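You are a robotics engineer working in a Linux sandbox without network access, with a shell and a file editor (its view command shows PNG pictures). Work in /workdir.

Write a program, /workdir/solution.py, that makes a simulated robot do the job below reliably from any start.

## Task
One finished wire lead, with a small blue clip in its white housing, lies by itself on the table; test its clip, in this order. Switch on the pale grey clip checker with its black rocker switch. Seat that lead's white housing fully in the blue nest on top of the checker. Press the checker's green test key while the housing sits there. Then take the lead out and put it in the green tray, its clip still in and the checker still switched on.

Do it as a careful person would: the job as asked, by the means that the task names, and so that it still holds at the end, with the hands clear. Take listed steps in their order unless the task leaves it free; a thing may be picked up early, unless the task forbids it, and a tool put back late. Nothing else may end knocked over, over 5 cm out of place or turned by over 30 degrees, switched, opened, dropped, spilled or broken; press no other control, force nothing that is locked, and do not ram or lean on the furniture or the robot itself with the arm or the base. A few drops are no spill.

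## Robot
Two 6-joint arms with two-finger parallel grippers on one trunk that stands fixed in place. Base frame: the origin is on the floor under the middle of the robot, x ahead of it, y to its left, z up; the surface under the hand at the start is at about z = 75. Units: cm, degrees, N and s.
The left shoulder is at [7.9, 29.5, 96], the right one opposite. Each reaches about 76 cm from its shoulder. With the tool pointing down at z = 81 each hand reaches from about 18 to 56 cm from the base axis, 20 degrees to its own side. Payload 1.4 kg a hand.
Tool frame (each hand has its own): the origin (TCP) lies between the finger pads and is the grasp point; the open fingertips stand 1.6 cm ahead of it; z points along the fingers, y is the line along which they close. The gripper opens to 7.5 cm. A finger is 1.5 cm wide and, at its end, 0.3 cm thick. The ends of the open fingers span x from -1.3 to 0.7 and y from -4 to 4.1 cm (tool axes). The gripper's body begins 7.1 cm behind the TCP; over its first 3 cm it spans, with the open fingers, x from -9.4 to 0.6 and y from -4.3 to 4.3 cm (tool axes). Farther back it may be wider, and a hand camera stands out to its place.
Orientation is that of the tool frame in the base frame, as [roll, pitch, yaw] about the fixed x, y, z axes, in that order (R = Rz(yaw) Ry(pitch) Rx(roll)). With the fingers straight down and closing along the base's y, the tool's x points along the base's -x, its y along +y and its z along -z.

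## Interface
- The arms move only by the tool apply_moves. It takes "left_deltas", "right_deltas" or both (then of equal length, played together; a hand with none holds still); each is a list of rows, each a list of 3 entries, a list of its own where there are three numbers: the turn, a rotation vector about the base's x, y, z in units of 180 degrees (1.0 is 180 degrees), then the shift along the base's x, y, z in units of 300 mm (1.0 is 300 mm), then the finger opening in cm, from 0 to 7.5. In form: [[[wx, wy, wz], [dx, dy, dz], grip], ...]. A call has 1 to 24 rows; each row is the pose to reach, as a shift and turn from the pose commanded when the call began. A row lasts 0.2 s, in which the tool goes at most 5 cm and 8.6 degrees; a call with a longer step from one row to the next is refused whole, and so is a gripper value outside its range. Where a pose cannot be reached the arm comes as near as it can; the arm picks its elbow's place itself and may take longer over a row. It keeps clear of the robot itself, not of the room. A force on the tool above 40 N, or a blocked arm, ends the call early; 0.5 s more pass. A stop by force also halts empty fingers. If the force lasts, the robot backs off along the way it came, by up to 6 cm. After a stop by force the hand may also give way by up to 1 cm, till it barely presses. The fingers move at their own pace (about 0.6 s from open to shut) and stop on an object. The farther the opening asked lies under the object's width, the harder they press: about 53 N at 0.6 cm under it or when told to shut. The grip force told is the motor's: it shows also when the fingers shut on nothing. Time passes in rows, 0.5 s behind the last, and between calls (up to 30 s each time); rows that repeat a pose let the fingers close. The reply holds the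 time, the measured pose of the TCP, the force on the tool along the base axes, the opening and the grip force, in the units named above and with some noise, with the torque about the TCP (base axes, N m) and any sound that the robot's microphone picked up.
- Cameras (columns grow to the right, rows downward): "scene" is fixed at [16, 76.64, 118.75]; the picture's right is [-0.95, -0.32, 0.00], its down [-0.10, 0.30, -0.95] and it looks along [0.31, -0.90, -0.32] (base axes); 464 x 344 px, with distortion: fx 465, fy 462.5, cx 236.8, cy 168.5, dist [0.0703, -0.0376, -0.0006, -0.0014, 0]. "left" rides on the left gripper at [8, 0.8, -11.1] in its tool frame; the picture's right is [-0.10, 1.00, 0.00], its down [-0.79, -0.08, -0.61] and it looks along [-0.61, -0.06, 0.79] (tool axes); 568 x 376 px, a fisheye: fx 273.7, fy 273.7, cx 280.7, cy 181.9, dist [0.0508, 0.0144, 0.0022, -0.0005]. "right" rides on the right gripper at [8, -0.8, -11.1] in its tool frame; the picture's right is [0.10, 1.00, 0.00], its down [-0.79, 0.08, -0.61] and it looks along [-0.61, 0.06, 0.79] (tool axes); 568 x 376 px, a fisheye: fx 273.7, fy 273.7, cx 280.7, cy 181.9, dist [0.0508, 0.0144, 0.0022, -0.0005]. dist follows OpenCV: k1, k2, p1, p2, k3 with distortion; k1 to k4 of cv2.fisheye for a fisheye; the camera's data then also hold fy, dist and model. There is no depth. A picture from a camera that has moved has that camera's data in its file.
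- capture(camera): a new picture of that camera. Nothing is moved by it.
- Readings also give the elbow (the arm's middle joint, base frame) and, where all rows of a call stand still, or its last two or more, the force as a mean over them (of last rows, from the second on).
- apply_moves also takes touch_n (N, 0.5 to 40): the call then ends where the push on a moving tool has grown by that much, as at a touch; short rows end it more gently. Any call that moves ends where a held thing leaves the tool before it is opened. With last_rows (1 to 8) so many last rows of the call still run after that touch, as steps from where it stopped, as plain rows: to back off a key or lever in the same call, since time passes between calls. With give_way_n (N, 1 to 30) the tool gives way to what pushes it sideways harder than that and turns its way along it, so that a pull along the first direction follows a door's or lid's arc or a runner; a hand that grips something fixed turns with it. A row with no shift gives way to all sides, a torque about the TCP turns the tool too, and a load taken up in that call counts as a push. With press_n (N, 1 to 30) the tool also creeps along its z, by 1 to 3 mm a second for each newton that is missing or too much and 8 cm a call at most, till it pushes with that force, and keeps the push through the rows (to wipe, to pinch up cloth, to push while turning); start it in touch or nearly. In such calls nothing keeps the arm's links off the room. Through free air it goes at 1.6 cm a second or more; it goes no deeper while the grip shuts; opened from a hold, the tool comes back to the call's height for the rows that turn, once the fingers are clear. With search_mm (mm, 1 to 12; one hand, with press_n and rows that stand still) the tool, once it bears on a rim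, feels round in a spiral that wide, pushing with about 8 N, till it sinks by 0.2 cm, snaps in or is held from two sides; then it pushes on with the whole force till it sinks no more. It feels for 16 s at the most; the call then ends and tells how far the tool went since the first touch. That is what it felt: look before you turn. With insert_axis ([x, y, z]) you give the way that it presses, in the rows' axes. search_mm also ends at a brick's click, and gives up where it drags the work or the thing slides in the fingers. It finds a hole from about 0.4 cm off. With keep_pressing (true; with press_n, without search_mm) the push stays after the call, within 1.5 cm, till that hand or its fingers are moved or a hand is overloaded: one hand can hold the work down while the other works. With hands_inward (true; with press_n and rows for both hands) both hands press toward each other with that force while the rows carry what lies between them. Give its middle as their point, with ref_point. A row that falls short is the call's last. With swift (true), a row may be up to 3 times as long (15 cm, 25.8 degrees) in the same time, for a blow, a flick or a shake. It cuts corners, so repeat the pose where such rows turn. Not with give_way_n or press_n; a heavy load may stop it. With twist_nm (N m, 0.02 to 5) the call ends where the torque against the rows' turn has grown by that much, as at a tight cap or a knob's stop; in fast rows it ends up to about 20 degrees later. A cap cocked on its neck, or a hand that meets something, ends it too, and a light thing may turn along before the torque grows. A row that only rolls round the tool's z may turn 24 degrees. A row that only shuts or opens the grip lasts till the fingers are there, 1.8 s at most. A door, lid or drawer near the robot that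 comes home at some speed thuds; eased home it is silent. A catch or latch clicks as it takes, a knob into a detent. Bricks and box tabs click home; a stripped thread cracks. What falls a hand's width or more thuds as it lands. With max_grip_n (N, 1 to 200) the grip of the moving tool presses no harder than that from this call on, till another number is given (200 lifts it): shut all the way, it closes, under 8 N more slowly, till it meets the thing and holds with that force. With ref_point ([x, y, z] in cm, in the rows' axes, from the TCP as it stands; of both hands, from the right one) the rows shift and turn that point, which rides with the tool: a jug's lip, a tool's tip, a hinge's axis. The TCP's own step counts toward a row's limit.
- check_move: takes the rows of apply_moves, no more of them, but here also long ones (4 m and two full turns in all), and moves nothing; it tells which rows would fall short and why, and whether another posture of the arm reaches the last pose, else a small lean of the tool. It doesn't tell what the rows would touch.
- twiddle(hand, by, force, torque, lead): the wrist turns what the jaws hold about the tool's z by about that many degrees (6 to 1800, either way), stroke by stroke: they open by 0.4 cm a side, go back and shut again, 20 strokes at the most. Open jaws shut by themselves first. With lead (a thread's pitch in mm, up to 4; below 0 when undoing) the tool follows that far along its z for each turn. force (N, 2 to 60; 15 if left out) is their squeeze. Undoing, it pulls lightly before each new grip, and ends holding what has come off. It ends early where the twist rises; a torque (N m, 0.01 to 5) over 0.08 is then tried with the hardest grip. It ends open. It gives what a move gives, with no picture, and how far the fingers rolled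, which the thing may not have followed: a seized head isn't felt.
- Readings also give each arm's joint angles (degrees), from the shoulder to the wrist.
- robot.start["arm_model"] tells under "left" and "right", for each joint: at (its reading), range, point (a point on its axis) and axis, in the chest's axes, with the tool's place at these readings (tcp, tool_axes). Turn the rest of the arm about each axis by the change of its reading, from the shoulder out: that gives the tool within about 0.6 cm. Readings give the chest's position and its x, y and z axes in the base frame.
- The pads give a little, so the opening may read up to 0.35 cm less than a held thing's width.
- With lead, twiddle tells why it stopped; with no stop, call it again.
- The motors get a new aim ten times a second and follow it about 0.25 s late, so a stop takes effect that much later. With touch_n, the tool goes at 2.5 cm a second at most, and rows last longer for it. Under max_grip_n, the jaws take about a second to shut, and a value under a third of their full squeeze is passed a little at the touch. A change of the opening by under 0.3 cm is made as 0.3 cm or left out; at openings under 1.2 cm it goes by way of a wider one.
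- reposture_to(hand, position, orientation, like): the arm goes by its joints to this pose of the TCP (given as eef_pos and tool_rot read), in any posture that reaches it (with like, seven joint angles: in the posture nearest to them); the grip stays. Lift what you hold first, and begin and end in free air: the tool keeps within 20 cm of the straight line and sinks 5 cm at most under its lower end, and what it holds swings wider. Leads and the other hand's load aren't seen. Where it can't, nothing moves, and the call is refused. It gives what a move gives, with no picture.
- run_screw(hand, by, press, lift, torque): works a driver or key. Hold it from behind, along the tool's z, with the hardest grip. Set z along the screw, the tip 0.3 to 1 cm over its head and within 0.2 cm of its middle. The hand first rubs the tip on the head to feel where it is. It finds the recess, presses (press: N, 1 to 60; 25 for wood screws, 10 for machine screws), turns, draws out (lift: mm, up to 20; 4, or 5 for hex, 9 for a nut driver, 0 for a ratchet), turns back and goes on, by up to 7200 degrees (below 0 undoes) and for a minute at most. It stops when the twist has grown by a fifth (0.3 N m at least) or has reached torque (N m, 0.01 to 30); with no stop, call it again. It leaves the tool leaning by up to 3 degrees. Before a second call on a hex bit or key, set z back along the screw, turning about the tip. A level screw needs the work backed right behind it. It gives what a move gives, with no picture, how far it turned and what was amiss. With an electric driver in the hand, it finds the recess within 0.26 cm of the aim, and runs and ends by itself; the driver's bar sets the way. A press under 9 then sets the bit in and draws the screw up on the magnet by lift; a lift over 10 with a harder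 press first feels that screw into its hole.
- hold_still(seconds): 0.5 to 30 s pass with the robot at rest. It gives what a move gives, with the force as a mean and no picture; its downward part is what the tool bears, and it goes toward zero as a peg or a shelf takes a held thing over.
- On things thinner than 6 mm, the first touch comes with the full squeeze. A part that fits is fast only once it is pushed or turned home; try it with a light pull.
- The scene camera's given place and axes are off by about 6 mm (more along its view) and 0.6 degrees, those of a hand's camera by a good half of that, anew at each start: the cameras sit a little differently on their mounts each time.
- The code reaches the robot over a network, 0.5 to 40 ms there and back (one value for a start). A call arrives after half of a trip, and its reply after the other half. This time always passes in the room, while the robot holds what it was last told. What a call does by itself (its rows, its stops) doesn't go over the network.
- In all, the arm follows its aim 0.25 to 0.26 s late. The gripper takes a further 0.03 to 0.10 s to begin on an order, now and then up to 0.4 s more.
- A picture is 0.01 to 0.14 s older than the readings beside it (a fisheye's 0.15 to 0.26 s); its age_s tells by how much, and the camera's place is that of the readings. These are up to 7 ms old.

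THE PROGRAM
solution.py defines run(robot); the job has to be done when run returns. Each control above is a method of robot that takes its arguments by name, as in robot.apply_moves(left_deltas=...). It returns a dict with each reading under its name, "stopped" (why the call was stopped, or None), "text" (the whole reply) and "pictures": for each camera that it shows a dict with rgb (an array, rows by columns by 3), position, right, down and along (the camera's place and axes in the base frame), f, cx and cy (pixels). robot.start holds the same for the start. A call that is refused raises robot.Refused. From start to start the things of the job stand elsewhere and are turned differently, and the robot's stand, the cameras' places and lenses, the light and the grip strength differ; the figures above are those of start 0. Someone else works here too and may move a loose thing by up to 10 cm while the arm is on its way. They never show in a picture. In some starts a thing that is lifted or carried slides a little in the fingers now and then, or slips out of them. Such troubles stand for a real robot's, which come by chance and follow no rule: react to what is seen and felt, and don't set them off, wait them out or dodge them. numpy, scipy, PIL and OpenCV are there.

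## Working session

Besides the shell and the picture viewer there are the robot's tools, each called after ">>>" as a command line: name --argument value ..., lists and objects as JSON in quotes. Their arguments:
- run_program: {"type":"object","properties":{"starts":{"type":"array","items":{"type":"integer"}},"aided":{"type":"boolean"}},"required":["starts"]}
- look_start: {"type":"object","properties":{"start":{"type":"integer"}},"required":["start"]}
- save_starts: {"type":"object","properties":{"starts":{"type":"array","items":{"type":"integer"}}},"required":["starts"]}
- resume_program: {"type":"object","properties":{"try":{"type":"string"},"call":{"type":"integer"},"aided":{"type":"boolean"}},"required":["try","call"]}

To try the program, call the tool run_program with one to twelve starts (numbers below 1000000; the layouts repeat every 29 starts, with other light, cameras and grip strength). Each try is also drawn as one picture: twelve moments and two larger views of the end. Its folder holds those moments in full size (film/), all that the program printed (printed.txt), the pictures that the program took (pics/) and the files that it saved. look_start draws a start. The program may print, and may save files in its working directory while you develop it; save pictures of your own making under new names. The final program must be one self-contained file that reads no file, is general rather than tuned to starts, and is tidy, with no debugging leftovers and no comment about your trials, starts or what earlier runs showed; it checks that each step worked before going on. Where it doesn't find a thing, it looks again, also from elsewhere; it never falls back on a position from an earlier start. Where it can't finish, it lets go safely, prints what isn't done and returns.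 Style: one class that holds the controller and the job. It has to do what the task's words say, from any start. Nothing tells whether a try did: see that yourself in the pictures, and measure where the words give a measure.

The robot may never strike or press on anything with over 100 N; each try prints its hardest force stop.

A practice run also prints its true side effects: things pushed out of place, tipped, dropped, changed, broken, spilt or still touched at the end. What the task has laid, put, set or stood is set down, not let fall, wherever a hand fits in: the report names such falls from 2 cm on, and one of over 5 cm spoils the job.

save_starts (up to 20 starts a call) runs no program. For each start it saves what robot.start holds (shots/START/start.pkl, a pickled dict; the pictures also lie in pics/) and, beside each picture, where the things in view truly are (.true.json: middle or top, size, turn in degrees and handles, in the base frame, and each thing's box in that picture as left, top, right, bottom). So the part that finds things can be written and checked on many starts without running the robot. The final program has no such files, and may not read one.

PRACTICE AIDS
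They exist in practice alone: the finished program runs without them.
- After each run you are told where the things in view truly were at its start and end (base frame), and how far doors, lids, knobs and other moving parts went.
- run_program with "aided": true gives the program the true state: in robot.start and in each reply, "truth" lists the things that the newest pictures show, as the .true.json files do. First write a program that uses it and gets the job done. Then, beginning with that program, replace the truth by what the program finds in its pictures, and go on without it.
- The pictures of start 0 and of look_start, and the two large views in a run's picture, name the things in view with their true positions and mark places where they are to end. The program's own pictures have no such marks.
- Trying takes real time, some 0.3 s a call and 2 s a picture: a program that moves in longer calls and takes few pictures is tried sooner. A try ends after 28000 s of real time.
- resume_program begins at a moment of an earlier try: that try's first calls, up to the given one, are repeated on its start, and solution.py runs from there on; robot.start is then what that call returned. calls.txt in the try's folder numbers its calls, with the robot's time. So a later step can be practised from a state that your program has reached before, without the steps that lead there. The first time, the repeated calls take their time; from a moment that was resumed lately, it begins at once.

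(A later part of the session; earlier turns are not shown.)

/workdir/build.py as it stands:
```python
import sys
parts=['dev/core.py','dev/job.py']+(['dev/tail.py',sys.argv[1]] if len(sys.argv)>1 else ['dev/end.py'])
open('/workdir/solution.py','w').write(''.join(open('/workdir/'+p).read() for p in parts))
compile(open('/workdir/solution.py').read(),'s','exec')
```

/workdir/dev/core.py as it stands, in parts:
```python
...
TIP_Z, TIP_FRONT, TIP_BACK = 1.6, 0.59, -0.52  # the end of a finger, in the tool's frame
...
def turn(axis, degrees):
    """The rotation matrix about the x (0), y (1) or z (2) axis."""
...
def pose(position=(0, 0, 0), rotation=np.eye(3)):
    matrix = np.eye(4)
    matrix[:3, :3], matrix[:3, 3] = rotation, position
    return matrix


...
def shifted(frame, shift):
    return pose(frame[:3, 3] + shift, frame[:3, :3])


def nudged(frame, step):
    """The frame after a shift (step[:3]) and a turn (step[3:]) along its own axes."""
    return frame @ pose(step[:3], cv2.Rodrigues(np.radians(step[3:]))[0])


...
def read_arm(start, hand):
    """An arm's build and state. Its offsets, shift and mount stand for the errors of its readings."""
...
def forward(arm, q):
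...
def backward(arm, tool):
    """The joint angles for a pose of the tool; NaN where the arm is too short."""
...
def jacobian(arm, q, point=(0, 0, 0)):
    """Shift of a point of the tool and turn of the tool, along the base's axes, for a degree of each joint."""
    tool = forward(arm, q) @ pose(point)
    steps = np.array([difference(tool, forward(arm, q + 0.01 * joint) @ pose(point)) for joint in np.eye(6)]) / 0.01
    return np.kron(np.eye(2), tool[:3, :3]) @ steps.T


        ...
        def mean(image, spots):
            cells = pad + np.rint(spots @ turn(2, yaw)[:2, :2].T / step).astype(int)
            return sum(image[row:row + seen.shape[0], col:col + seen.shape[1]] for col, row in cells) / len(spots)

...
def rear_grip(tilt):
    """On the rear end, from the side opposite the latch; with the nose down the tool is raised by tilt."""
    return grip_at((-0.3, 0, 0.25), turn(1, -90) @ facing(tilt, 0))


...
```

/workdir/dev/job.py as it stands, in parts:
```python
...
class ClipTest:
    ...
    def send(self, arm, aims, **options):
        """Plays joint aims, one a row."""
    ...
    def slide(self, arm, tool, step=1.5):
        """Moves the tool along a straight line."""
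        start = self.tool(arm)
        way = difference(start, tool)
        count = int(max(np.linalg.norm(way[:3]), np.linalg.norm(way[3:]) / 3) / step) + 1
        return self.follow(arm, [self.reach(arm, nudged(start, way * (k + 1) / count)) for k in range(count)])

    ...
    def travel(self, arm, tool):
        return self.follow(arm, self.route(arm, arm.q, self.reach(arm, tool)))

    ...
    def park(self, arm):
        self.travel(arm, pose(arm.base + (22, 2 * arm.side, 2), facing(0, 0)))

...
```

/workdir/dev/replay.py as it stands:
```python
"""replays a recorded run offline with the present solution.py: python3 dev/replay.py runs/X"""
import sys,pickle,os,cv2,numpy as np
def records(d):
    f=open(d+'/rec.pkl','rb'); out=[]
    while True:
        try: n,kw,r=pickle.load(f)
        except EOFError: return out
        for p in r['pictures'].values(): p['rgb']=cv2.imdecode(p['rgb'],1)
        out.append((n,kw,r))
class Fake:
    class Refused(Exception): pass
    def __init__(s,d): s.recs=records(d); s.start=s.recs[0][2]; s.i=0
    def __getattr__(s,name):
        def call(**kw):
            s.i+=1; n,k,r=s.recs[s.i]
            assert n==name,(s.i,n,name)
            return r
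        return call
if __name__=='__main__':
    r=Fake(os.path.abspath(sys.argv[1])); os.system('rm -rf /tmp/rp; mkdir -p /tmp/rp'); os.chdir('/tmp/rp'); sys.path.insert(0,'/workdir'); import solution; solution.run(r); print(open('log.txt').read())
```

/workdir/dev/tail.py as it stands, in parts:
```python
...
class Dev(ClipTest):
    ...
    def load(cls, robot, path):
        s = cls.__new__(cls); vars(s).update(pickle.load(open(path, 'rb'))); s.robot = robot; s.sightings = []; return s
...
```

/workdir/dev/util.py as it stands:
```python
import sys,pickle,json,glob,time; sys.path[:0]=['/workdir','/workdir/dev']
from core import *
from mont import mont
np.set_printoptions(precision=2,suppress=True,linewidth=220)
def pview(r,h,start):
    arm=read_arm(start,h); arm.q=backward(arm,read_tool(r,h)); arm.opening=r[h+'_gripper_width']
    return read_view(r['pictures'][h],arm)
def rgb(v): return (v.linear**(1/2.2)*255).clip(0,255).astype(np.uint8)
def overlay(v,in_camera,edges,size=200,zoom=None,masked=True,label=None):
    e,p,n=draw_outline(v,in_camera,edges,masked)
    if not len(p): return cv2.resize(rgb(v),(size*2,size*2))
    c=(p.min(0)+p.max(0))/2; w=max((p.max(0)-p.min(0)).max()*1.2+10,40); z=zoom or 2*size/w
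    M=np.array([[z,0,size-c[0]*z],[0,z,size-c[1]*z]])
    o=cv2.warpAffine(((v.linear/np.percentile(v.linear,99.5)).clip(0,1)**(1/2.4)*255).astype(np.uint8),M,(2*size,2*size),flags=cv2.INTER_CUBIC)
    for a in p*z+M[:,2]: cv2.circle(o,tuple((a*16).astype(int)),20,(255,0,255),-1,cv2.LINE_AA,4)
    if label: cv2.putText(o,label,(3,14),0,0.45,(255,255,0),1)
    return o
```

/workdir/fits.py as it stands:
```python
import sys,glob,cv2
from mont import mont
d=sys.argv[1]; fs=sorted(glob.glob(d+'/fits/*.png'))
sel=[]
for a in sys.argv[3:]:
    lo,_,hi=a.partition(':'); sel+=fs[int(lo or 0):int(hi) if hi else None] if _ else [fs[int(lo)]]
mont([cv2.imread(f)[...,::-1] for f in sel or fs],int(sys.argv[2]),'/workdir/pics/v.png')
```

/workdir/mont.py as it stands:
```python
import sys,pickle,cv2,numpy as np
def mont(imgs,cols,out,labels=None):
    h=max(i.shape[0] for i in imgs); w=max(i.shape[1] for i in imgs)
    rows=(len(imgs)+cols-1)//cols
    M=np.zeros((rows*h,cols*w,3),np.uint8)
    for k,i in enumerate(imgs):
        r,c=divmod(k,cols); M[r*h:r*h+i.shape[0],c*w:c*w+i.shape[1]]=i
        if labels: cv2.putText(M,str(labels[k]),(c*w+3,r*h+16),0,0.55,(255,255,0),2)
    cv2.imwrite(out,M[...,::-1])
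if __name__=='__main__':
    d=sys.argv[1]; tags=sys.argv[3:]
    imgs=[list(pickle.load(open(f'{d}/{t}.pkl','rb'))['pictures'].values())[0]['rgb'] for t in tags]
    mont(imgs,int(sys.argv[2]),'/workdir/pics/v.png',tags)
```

>>> run_program --starts '[17]' --aided true

```text
start 17: the program ran to its end; ended at 141 s after 52 calls; force stops 0; side effects: none; picture: runs/008_start17/film.png
truly, at the start (base frame, cm): checker power switch middle [53.8, 0.3, 79.1], turned to -12.0 degrees (shut -12.0, open 12.0); finished wire lead middle [34.2, -8.0, 75.4], turned -90.0 degrees; checker nest top [57.7, -0.3, 79.4], turned -90.0 degrees; checker test key middle [53.8, -3.5, 79.4], slid to -0.0 (shut 0.0, open 0.3); pass tray middle [49.7, 15.4, 76.3], turned -127.0 degrees; rework tray middle [45.3, -7.7, 76.3], turned -90.0 degrees; parts scale tare button middle [43.9, -31.4, 76.9], slid to -0.0 (shut 0.0, open 0.2); parts scale middle [52.5, -25.9, 75.9], turned -90.0 degrees; clip checker middle [56.5, -3.5, 77.8], turned -90.0 degrees; flexible wire lead middle [62.8, -1.2, 75.4], turned -178.0 degrees; flexible wire lead middle [64.1, -1.8, 75.4], turned 179.0 degrees; flexible wire lead middle [52.5, 31.0, 78.3], turned 122.0 degrees; flexible wire lead middle [65.4, -2.4, 75.4], turned 177.0 degrees; flexible wire lead middle [66.7, -3.0, 75.4], turned 175.0 degrees; flexible wire lead middle [55.1, 31.0, 77.5], turned 135.0 degrees; flexible wire lead middle [68.1, -1.2, 75.4], turned 173.0 degrees
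truly, at the end (base frame, cm): checker power switch middle [53.8, 0.3, 79.1], turned to -12.0 degrees (shut -12.0, open 12.0); finished wire lead middle [34.2, -8.0, 75.4], turned -90.0 degrees; checker nest top [57.7, -0.3, 79.4], turned -90.0 degrees; checker test key middle [53.8, -3.5, 79.4], slid to -0.0 (shut 0.0, open 0.3); pass tray middle [49.7, 15.4, 76.3], turned -127.0 degrees; retainer clip middle [33.2, -8.0, 75.5], turned -90.0 degrees; rework tray middle [45.3, -7.7, 76.3], turned -90.0 degrees; clip checker middle [56.5, -3.5, 77.8], turned -90.0 degrees; parts scale tare button middle [43.9, -31.4, 76.9], slid to -0.0 (shut 0.0, open 0.2); parts scale middle [52.5, -25.9, 75.9], turned -90.0 degrees; flexible wire lead middle [62.8, -1.2, 75.4], turned -178.0 degrees; flexible wire lead middle [64.1, -1.8, 75.4], turned 179.0 degrees; flexible wire lead middle [52.5, 31.0, 78.3], turned 122.0 degrees; flexible wire lead middle [65.4, -2.4, 75.4], turned 177.0 degrees; banded lead hank middle [56.1, 34.2, 76.9], turned -90.0 degrees; flexible wire lead middle [49.1, 43.7, 75.4], turned 80.0 degrees
truly, parts that move: checker power switch turns from -12 (shut) to 12 (open) degrees: -12 at the start, -12 to -12 on the way, -12 at the end; checker test key slides from 0 (shut) to 3 (open) mm: -0 at the start, -0 to -0 on the way, -0 at the end; parts scale tare button slides from 0 (shut) to 2 (open) mm: -0 at the start, -0 to -0 on the way, -0 at the end
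 File "solution.py", line 829, in experiment
    H = fit_lying_housing(j.look(R), H); j.log('housing', P(H))
                                                          ~^^^
  File "solution.py", line 792, in P
    def P(T): return f'{T[:3, 3]} {Rotation.from_matrix(T[:3, :3]).as_euler("xyz", degrees=True).round(1)}'
                        ~^^^^^^^
TypeError: 'NoneType' object is not subscriptable
```

```bash
cd /workdir && cat runs/008_start17/log.txt | head -60; python3 fits.py runs/008_start17 6
```

```text
[38 121s f16] checker [58.06 -0.67 80.7 ] [ 0.   0.  -0.4] ([57.7, -0.3, 79.4], -90.0, None, None)
[[ 0.49  1.19 -0.36  1.07 -0.63  0.85]
 [-0.02 -3.28 -1.26 -1.07  0.5  -2.14]
 [ 1.17  2.4   1.44  1.1   0.34 -0.36]
 [-0.71 -1.67  0.24  0.1   1.97 -0.61]
 [-0.97  1.01  0.17 -0.39  0.21  1.64]
 [-0.42  1.66  0.04  0.76 -0.47  0.82]
 [ 0.99  1.05 -0.92  0.23  0.13 -0.28]
 [ 2.01 -0.4  -0.24 -0.01 -2.95 -1.43]
 [-1.06 -0.73 -0.72  2.03  1.39  0.95]
 [-1.38 -1.08  3.26 -0.83  0.14  0.35]]
left [ 0.44 -0.65  0.92 -1.43  0.55 -2.98] [-0.02 -0.31  0.18] [  7.66   1.02 -10.99] 0.9047619047619048
right [ 0.13 -0.03 -0.57  0.73  1.1  -4.67] [ 0.02  0.31 -0.09] [  8.01  -0.84 -11.01] 0.9285714285714286
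[40 124s f17] tray [49.98 15.03 76.14] [ 0.   0.  51.2] ([49.7, 15.4, 76.3], -127.0, 0, None)
[43 131s f18] housing [34.22 -8.34 75.36] [ 0.   0.  -0.3] ([34.2, -8.0, 75.4], -90.0, 90, None)
[43 131s f18] SAVED survey
[45 135s f18] 6 err [-0.04 -0.12 -0.05] dq [-0.14 -0.09  0.28 -0.17 -0.1  -0.29] lead [-0.04 -0.61  0.07 -0.23  0.43  0.54]
[46 136s f18] 6 err [-0.18 -0.14 -0.11] dq [0.05 0.03 0.24 0.18 0.2  0.32] lead [ 0.13  0.67 -0.59  0.22  0.23  0.22]
[47 137s f18] 6 err [ 0.14  0.14 -0.05] dq [-0.07  0.23 -0.21 -0.28 -0.29 -0.09] lead [-0.11  0.47 -0.38 -0.12 -0.04 -0.16]
[48 138s f18] 6 err [-0.29 -0.1  -0.19] dq [ 0.13  0.01  0.49 -0.06  0.01  0.11] lead [ 0.05 -0.71 -0.14  0.46  0.32  0.14]
[49 139s f18] 6 err [-0.13 -0.17  0.04] dq [-0.08 -0.36  0.45 -0.01  0.02 -0.08] lead [-0.1  -0.34 -0.8   0.47  0.31 -0.17]
[50 140s f18] 6 err [-0.04  0.04  0.06] dq [ 0.18  0.02 -0.21  0.33  0.19  0.02] lead [ 0.    0.68 -0.59  0.13  0.14  0.23]
Traceback (most recent call last):
  File "solution.py", line 807, in run
    try: experiment(Rec(robot))
         ~~~~~~~~~~^^^^^^^^^^^^
  File "solution.py", line 829, in experiment
    H = fit_lying_housing(j.look(R), H); j.log('housing', P(H))
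                                                          ~^^^
  File "solution.py", line 792, in P
    def P(T): return f'{T[:3, 3]} {Rotation.from_matrix(T[:3, :3]).as_euler("xyz", degrees=True).round(1)}'
                        ~^^^^^^^
TypeError: 'NoneType' object is not subscriptable
real time 201
```

View /workdir/pics/v.png

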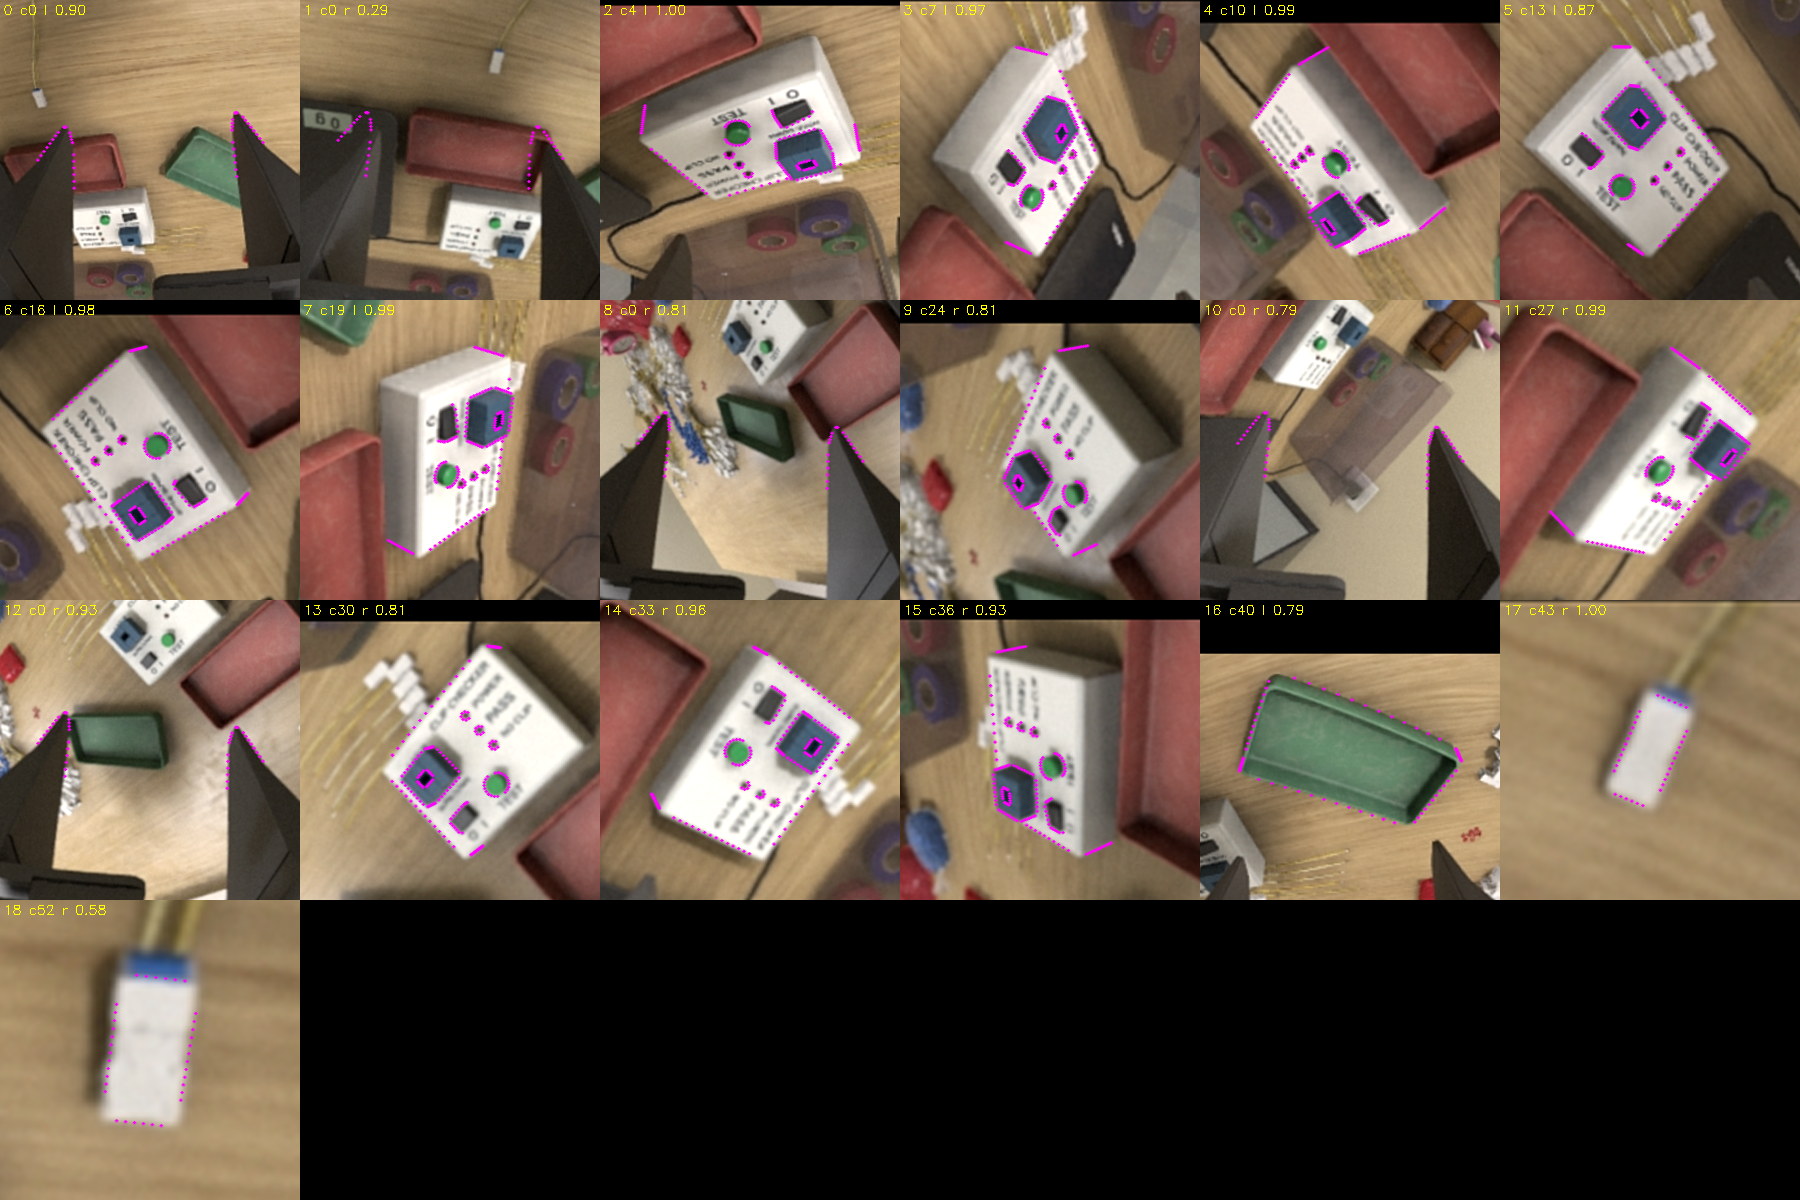

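```bash
cd /workdir && cp runs/008_start17/state_survey.pkl dev/st17_survey.pkl && cat runs/008_start17/calls.txt | sed -n 40,46p | cut -c1-200 && cat > dev/e2.py <<'E'
def experiment(robot):
    j = Dev.load(robot, '/workdir/dev/st17_survey.pkl'); L, R = j.arms
    j.park(R)
    T = shifted(j.checker @ pose((0, 0, -0.1), turn(1, 90)) @ rear_grip(55), 6 * Z)
    j.travel(L, shifted(T, 4 * Z)); j.slide(L, T)
    out = []
    def note(tag): out.append((tag, robot.last['clock'], L.aim.copy(), L.q.copy(), robot.last['left_ft_force']))
    note('start')
    for k in range(3):
        j.send(L, [L.aim] * 8); note('hold')
    sc = np.array([0.05, 0.15, 0.12, 0.1, 0.08, 0.08])
    for sg, n in ((-1, 20), (1, 24), (-1, 20)):
        for k in range(n):
            j.send(L, [L.aim + sg * sc]); note('step')
        for k in range(2):
            j.send(L, [L.aim] * 8); note('hold')
    pickle.dump(out, open('stair.pkl', 'wb'))
E
python3 build.py dev/e2.py
```

```text
40 124.0 s capture
41 127.1 s apply_moves
42 130.8 s apply_moves
43 130.9 s capture
44 133.1 s apply_moves
45 135.2 s apply_moves
46 136.2 s apply_moves
```

>>> resume_program --try "008_start17" --call 43 --aided true

```text
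start 17: the program ran to its end; ended at 207 s after 76 calls; force stops 0; side effects: none; picture: runs/009_start17/film.png
truly, at the start (base frame, cm): checker power switch middle [53.8, 0.3, 79.1], turned to -12.0 degrees (shut -12.0, open 12.0); finished wire lead middle [34.2, -8.0, 75.4], turned -90.0 degrees; checker nest top [57.7, -0.3, 79.4], turned -90.0 degrees; checker test key middle [53.8, -3.5, 79.4], slid to -0.0 (shut 0.0, open 0.3); pass tray middle [49.7, 15.4, 76.3], turned -127.0 degrees; rework tray middle [45.3, -7.7, 76.3], turned -90.0 degrees; parts scale tare button middle [43.9, -31.4, 76.9], slid to -0.0 (shut 0.0, open 0.2); parts scale middle [52.5, -25.9, 75.9], turned -90.0 degrees; clip checker middle [56.5, -3.5, 77.8], turned -90.0 degrees; flexible wire lead middle [62.8, -1.2, 75.4], turned -178.0 degrees; flexible wire lead middle [64.1, -1.8, 75.4], turned 179.0 degrees; flexible wire lead middle [52.5, 31.0, 78.3], turned 122.0 degrees; flexible wire lead middle [65.4, -2.4, 75.4], turned 177.0 degrees; flexible wire lead middle [66.7, -3.0, 75.4], turned 175.0 degrees; flexible wire lead middle [55.1, 31.0, 77.5], turned 135.0 degrees; flexible wire lead middle [68.1, -1.2, 75.4], turned 173.0 degrees
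truly, at the end (base frame, cm): checker power switch middle [53.8, 0.3, 79.1], turned to -12.0 degrees (shut -12.0, open 12.0); finished wire lead middle [34.2, -8.0, 75.4], turned -90.0 degrees; checker nest top [57.7, -0.3, 79.4], turned -90.0 degrees; checker test key middle [53.8, -3.5, 79.4], slid to -0.0 (shut 0.0, open 0.3); pass tray middle [49.7, 15.4, 76.3], turned -127.0 degrees; clip checker middle [56.5, -3.5, 77.8], turned -90.0 degrees; flexible wire lead middle [62.8, -1.2, 75.4], turned -178.0 degrees; flexible wire lead middle [64.1, -1.8, 75.4], turned 179.0 degrees; flexible wire lead middle [65.4, -2.4, 75.4], turned 177.0 degrees; flexible wire lead middle [66.7, -3.0, 75.4], turned 175.0 degrees; flexible wire lead middle [68.1, -1.2, 75.4], turned 173.0 degrees; rework tray middle [45.3, -7.7, 76.3], turned -90.0 degrees; insulating tape roll middle [75.0, -4.0, 76.3], turned -90.0 degrees; insulating tape roll middle [75.5, -10.7, 76.3], turned -90.0 degrees; smoky storage box middle [78.5, -11.5, 82.5], turned -90.0 degrees; parts scale tare button middle [43.9, -31.4, 76.9], slid to -0.0 (shut 0.0, open 0.2)
truly, parts that move: checker power switch turns from -12 (shut) to 12 (open) degrees: -12 at the start, -12 to -12 on the way, -12 at the end; checker test key slides from 0 (shut) to 3 (open) mm: -0 at the start, -0 to -0 on the way, -0 at the end; parts scale tare button slides from 0 (shut) to 2 (open) mm: -0 at the start, -0 to -0 on the way, -0 at the end
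```

```bash
cd /workdir; cat runs/009_start17/log.txt; python3 -c "import matplotlib; print(matplotlib.__version__)"; cat > plot.py <<'E'
import numpy as np,cv2
def plot(panels,out,w=600,h=260,cols=3):
    from mont import mont
    ims=[]
    for title,series in panels:
        im=np.full((h,w,3),255,np.uint8); al=np.concatenate([np.asarray(s[1],float) for s in series]); ax=np.concatenate([np.asarray(s[0],float) for s in series])
        lo,hi=al.min(),al.max()+1e-9; x0,x1=ax.min(),ax.max()+1e-9
        for s,c in zip(series,[(255,0,0),(0,0,255),(0,150,0),(0,0,0),(200,0,200),(0,170,170)]):
            p=np.c_[40+(np.asarray(s[0])-x0)/(x1-x0)*(w-50),h-15-(np.asarray(s[1])-lo)/(hi-lo)*(h-35)].astype(np.int32)
            cv2.polylines(im,[p],False,c,1,cv2.LINE_AA); [cv2.circle(im,tuple(q),2,c,-1) for q in p]
        for v in np.linspace(lo,hi,5): cv2.putText(im,f'{v:.2f}',(0,int(h-15-(v-lo)/(hi-lo)*(h-35))+4),0,0.38,(0,0,0),1)
        cv2.putText(im,f'{title}  x:{x0:.1f}..{x1:.1f}',(60,14),0,0.5,(0,0,0),1); ims.append(im)
    mont(ims,cols,out)
E
python3 - <<'E'
import pickle,numpy as np
from plot import plot
o=pickle.load(open('runs/009_start17/stair.pkl','rb')); t=np.arange(len(o)); A=np.array([x[2] for x in o]); Q=np.array([x[3] for x in o])
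plot([(f'j{i}',[(t,A[:,i]-A[0,i]),(t,Q[:,i]-A[0,i])]) for i in range(6)],'pics/v.png',h=330)
E
```

```text
real time 102Traceback (most recent call last):
  File "<string>", line 1, in <module>
    import matplotlib; print(matplotlib.__version__)
    ^^^^^^^^^^^^^^^^^
ModuleNotFoundError: No module named 'matplotlib'
```

View /workdir/pics/v.png

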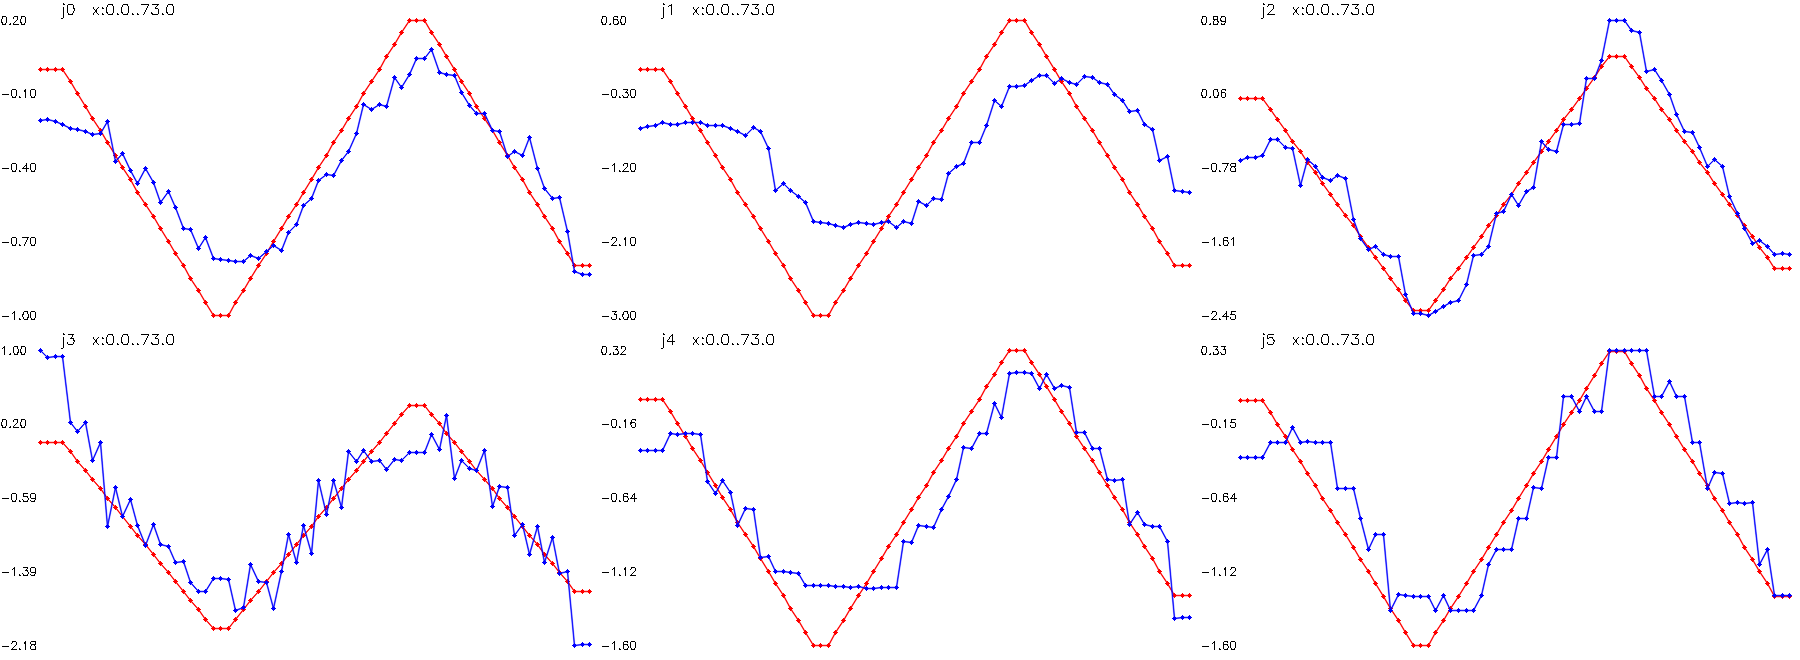

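```bash
cd /workdir && cat > dev/t_st.py <<'E'
from util import *
from plot import plot
from replay import records
d=pickle.load(open('/workdir/shots/17/start.pkl','rb')); arm=read_arm(d,'left')
o=pickle.load(open('/workdir/runs/009_start17/stair.pkl','rb')); t=np.arange(len(o))
T0=forward(arm,o[0][2])
def c(q):
    T=forward(arm,q); return np.r_[T[:3,3]-T0[:3,3],Rotation.from_matrix(T[:3,:3]@T0[:3,:3].T).as_rotvec(degrees=True)]
A=np.array([c(x[2]) for x in o]); Q=np.array([c(x[3]) for x in o]); F=np.array([x[4] for x in o])
plot([(n,[(t,A[:,i]),(t,Q[:,i])]) for i,n in enumerate('x y z rx ry rz'.split())]+[(n,[(t,Q[:,i]-A[:,i])]) for i,n in enumerate('ex ey ez'.split())]+[(n,[(t,F[:,i])]) for i,n in enumerate('fx fy fz'.split())],'/workdir/pics/v.png',h=260)
r=records('/workdir/runs/009_start17'); print(r[20][2]['text']); print(r[9][2]['text']); print(np.diff([x[1] for x in o]))
E
cd dev; python3 t_st.py
```

```text
clock: 157.8
left_eef_pos: [58.52, -0.86, 89.17]
left_tool_rot: [-172.9, 56.1, -173.2]
left_ft_force: [4.2, -3.8, -1.5]
left_moment: [0.01, 0.03, 0.02]
left_gripper_width: 7.5
left_finger_force: 0.0
left_joint angles: [36.3, 46.4, 0.0, 74.7, 7.8, 118.1, 25.5]
left_elbow: [23.01, 17.5, 114.19]
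right_eef_pos: [28.08, -31.66, 97.87]
right_tool_rot: [178.7, 0.4, 175.2]
right_ft_force: [1.6, 2.1, -0.4]
right_moment: [0.03, 0.03, 0.0]
right_gripper_width: 7.5
right_finger_force: 0.0
right_joint angles: [-5.2, -1.8, 0.0, 106.7, 74.8, 88.7, -0.4]
right_elbow: [7.19, -30.1, 122.39]
left joints allow a turn about the tool's z of: [140.0, -90.0]
chest position: [0.01, 0.01, 95.98]
chest axes: [[1.0, 0.0, 0.0], [0.0, 1.0, 0.0], [0.0, 0.0, 1.0]]
clock: 149.5
left_eef_pos: [57.66, -0.34, 87.78]
left_tool_rot: [-175.9, 54.3, -175.0]
left_ft_force: [-3.7, 3.3, 0.1]
left_moment: [-0.02, -0.03, 0.01]
left_gripper_width: 7.5
left_finger_force: 0.1
left_joint angles: [36.5, 46.7, 0.0, 75.8, 9.1, 118.9, 26.2]
left_elbow: [23.09, 17.41, 114.11]
right_eef_pos: [28.09, -31.65, 97.87]
right_tool_rot: [178.7, 0.4, 175.2]
right_ft_force: [1.6, 0.5, 0.6]
right_moment: [-0.04, 0.02, -0.03]
right_gripper_width: 7.5
right_finger_force: 0.1
right_joint angles: [-5.2, -1.8, 0.0, 106.6, 74.8, 88.7, -0.4]
right_elbow: [7.19, -30.1, 122.39]
left joints allow a turn about the tool's z of: [140.0, -90.0]
chest position: [0.01, 0.01, 95.98]
chest axes: [[1.0, 0.0, 0.0], [0.0, 1.0, 0.0], [0.0, 0.0, 1.0]]
[2.2 2.1 2.1 0.8 0.7 0.7 0.7 0.9 0.7 0.7 0.8 0.7 0.7 0.8 0.7 0.8 0.8 0.7 0.7 0.7 0.8 0.7 0.7 2.2 2.1 0.7 0.8 0.7 0.7 0.8 0.7 0.7 0.7 0.8 0.7 0.7 0.8 0.7 0.7 0.7 0.8 0.7 0.7 0.8 0.7 0.8 0.7 0.7 0.7 2.2 2.1 0.7 0.8 0.7
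 0.7 0.7 0.8 0.7 0.7 0.8 0.7 0.7 0.7 0.8 0.8 0.7 0.8 0.7 0.7 0.8 0.7 2.1 2.2]
```

View /workdir/pics/v.png

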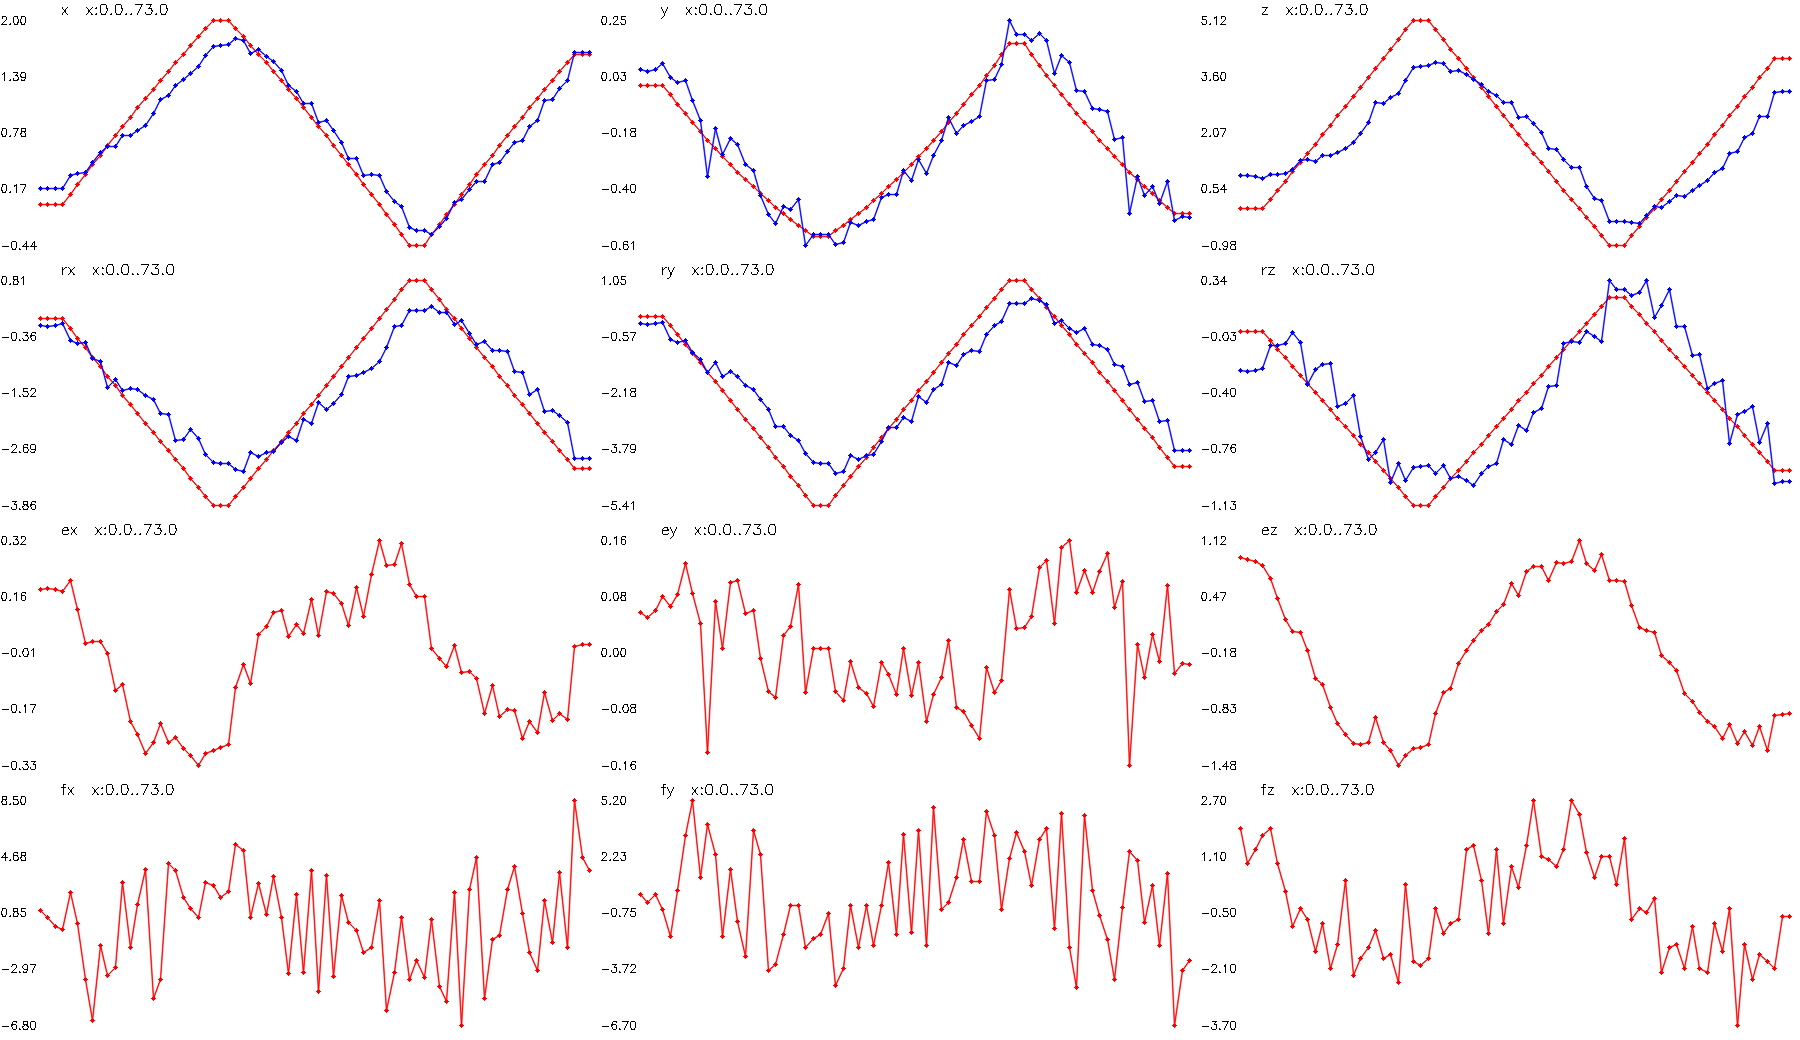

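```bash
cd /workdir
cat > dev/t_sim.py <<'E'
from util import *
d=pickle.load(open('/workdir/shots/17/start.pkl','rb')); arm=read_arm(d,'left'); rng=np.random.default_rng(0)
o=pickle.load(open('/workdir/runs/009_start17/stair.pkl','rb')); A=np.array([x[2] for x in o]); Q=np.array([x[3] for x in o]); st=np.array([x[0]=='step' for x in o])
TRUE=np.array([.2,.95,.45,.45,.35,.3])
def plant(q,aim,sp,sr,play=TRUE):
    a=backward(arm,nudged(forward(arm,aim),rng.normal(size=6)*np.repeat([sp,sr],3))); return np.clip(q,a-play,a+play)
def stats(Q):
    E=(Q-A)[st]; sg=np.sign(np.diff(A[:,0],prepend=0))[st]; ok=np.r_[[0]*10,[1]*10,[0]*12,[1]*12,[0]*12,[1]*8]>0
    return -(E*sg[:,None])[ok].mean(0),np.diff(E,axis=0)[ok[1:]].std(0)
print(stats(Q))
for sp,sr in ((.05,.1),(.1,.1),(.1,.2),(.15,.1)):
    S=[]
    for _ in range(10):
        q=Q[0]; out=[]
        for a,s in zip(A,st):
            if s: q=plant(q,a,sp,sr)
            out.append(q)
        S.append(stats(np.array(out)))
    print(sp,sr,np.mean(S,0))
goal=Q[0]; G=forward(arm,goal)@pose(TIP_Z*Z); J=jacobian(arm,goal,TIP_Z*Z)
def run(rule,tol,sp=.1,sr=.15):
    N=[];R=[]
    for _ in range(150):
        way=rng.choice([-1,1],6); aim=goal+way*TRUE*rng.uniform(.7,1.3,6); q=plant(goal-way*5,aim,sp,sr)
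        for n in range(25):
            T=forward(arm,q)@pose(TIP_Z*Z); e=np.r_[G[:3,3]-T[:3,3],Rotation.from_matrix(G[:3,:3]@T[:3,:3].T).as_rotvec(degrees=True)]
            if np.linalg.norm(e[:3])<tol: break
            aim=rule(q,aim,e); q=plant(q,aim,sp,sr)
        N.append(n); R.append(np.linalg.norm(e[3:]))
    return np.round([np.mean(N),np.percentile(N,90),np.mean(R)],2)
def mk(frac,gain,w,free):
    def rule(q,aim,e):
        W=np.repeat([1,w],3); dq=np.zeros(6); Jw=J[:,free]*W[:,None]
        dq[free]=np.linalg.solve(Jw.T@Jw+1e-3*np.eye(len(free)),Jw.T@(e*W))
        lead=aim-q; way=np.sign(dq)
        if gain is None: return q+dq+frac*TRUE*np.tanh(dq/.15)
        return q+np.where(way!=0,way*np.maximum(way*lead,frac*TRUE)+gain*dq,0)
    return rule
for free in ([0,1,2,3,4,5],[0,2,3,4,5]):
  for frac,gain in ((0,1),(0,.5),(.4,.6),(.4,None),(.7,None),(1,None)):
    for w in (.1,):
        print(free,frac,gain,w,run(mk(frac,gain,w,free),.1),run(mk(frac,gain,w,free),.05))
E
cd dev; python3 t_sim.py
```

```text
(array([0.15, 0.95, 0.09, 0.13, 0.21, 0.17]), array([0.06, 0.16, 0.18, 0.26, 0.13, 0.17]))
0.05 0.1 [[0.17 0.92 0.32 0.26 0.29 0.24]
 [0.06 0.14 0.17 0.16 0.1  0.1 ]]
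0.1 0.1 [[0.12 0.87 0.15 0.22 0.26 0.24]
 [0.08 0.2  0.28 0.21 0.12 0.1 ]]
0.1 0.2 [[0.11 0.83 0.12 0.1  0.18 0.15]
 [0.09 0.19 0.31 0.31 0.15 0.13]]
0.15 0.1 [[0.09 0.7  0.13 0.13 0.27 0.22]
 [0.1  0.22 0.5  0.28 0.12 0.12]]
[0, 1, 2, 3, 4, 5] 0 1 0.1 [ 9.35 20.    0.19] [19.22 24.    0.25]
[0, 1, 2, 3, 4, 5] 0 0.5 0.1 [ 9.61 21.    0.19] [19.12 24.    0.22]
[0, 1, 2, 3, 4, 5] 0.4 0.6 0.1 [ 8.63 19.    0.19] [17.97 24.    0.23]
[0, 1, 2, 3, 4, 5] 0.4 None 0.1 [11.37 24.    0.2 ] [20.27 24.    0.2 ]
[0, 1, 2, 3, 4, 5] 0.7 None 0.1 [ 6.57 13.1   0.18] [17.13 24.    0.15]
[0, 1, 2, 3, 4, 5] 1 None 0.1 [ 4.29 10.    0.18] [13.79 24.    0.15]
[0, 2, 3, 4, 5] 0 1 0.1 [ 7.21 18.1   0.41] [15.61 24.    0.43]
[0, 2, 3, 4, 5] 0 0.5 0.1 [ 7.38 15.    0.45] [16.4 24.   0.4]
[0, 2, 3, 4, 5] 0.4 0.6 0.1 [ 6.55 14.1   0.38] [14.15 24.    0.41]
[0, 2, 3, 4, 5] 0.4 None 0.1 [ 7.15 16.    0.37] [15.29 24.    0.39]
[0, 2, 3, 4, 5] 0.7 None 0.1 [ 4.77 10.    0.37] [13.72 24.    0.41]
[0, 2, 3, 4, 5] 1 None 0.1 [ 4.64 10.1   0.39] [12.01 24.    0.37]
```

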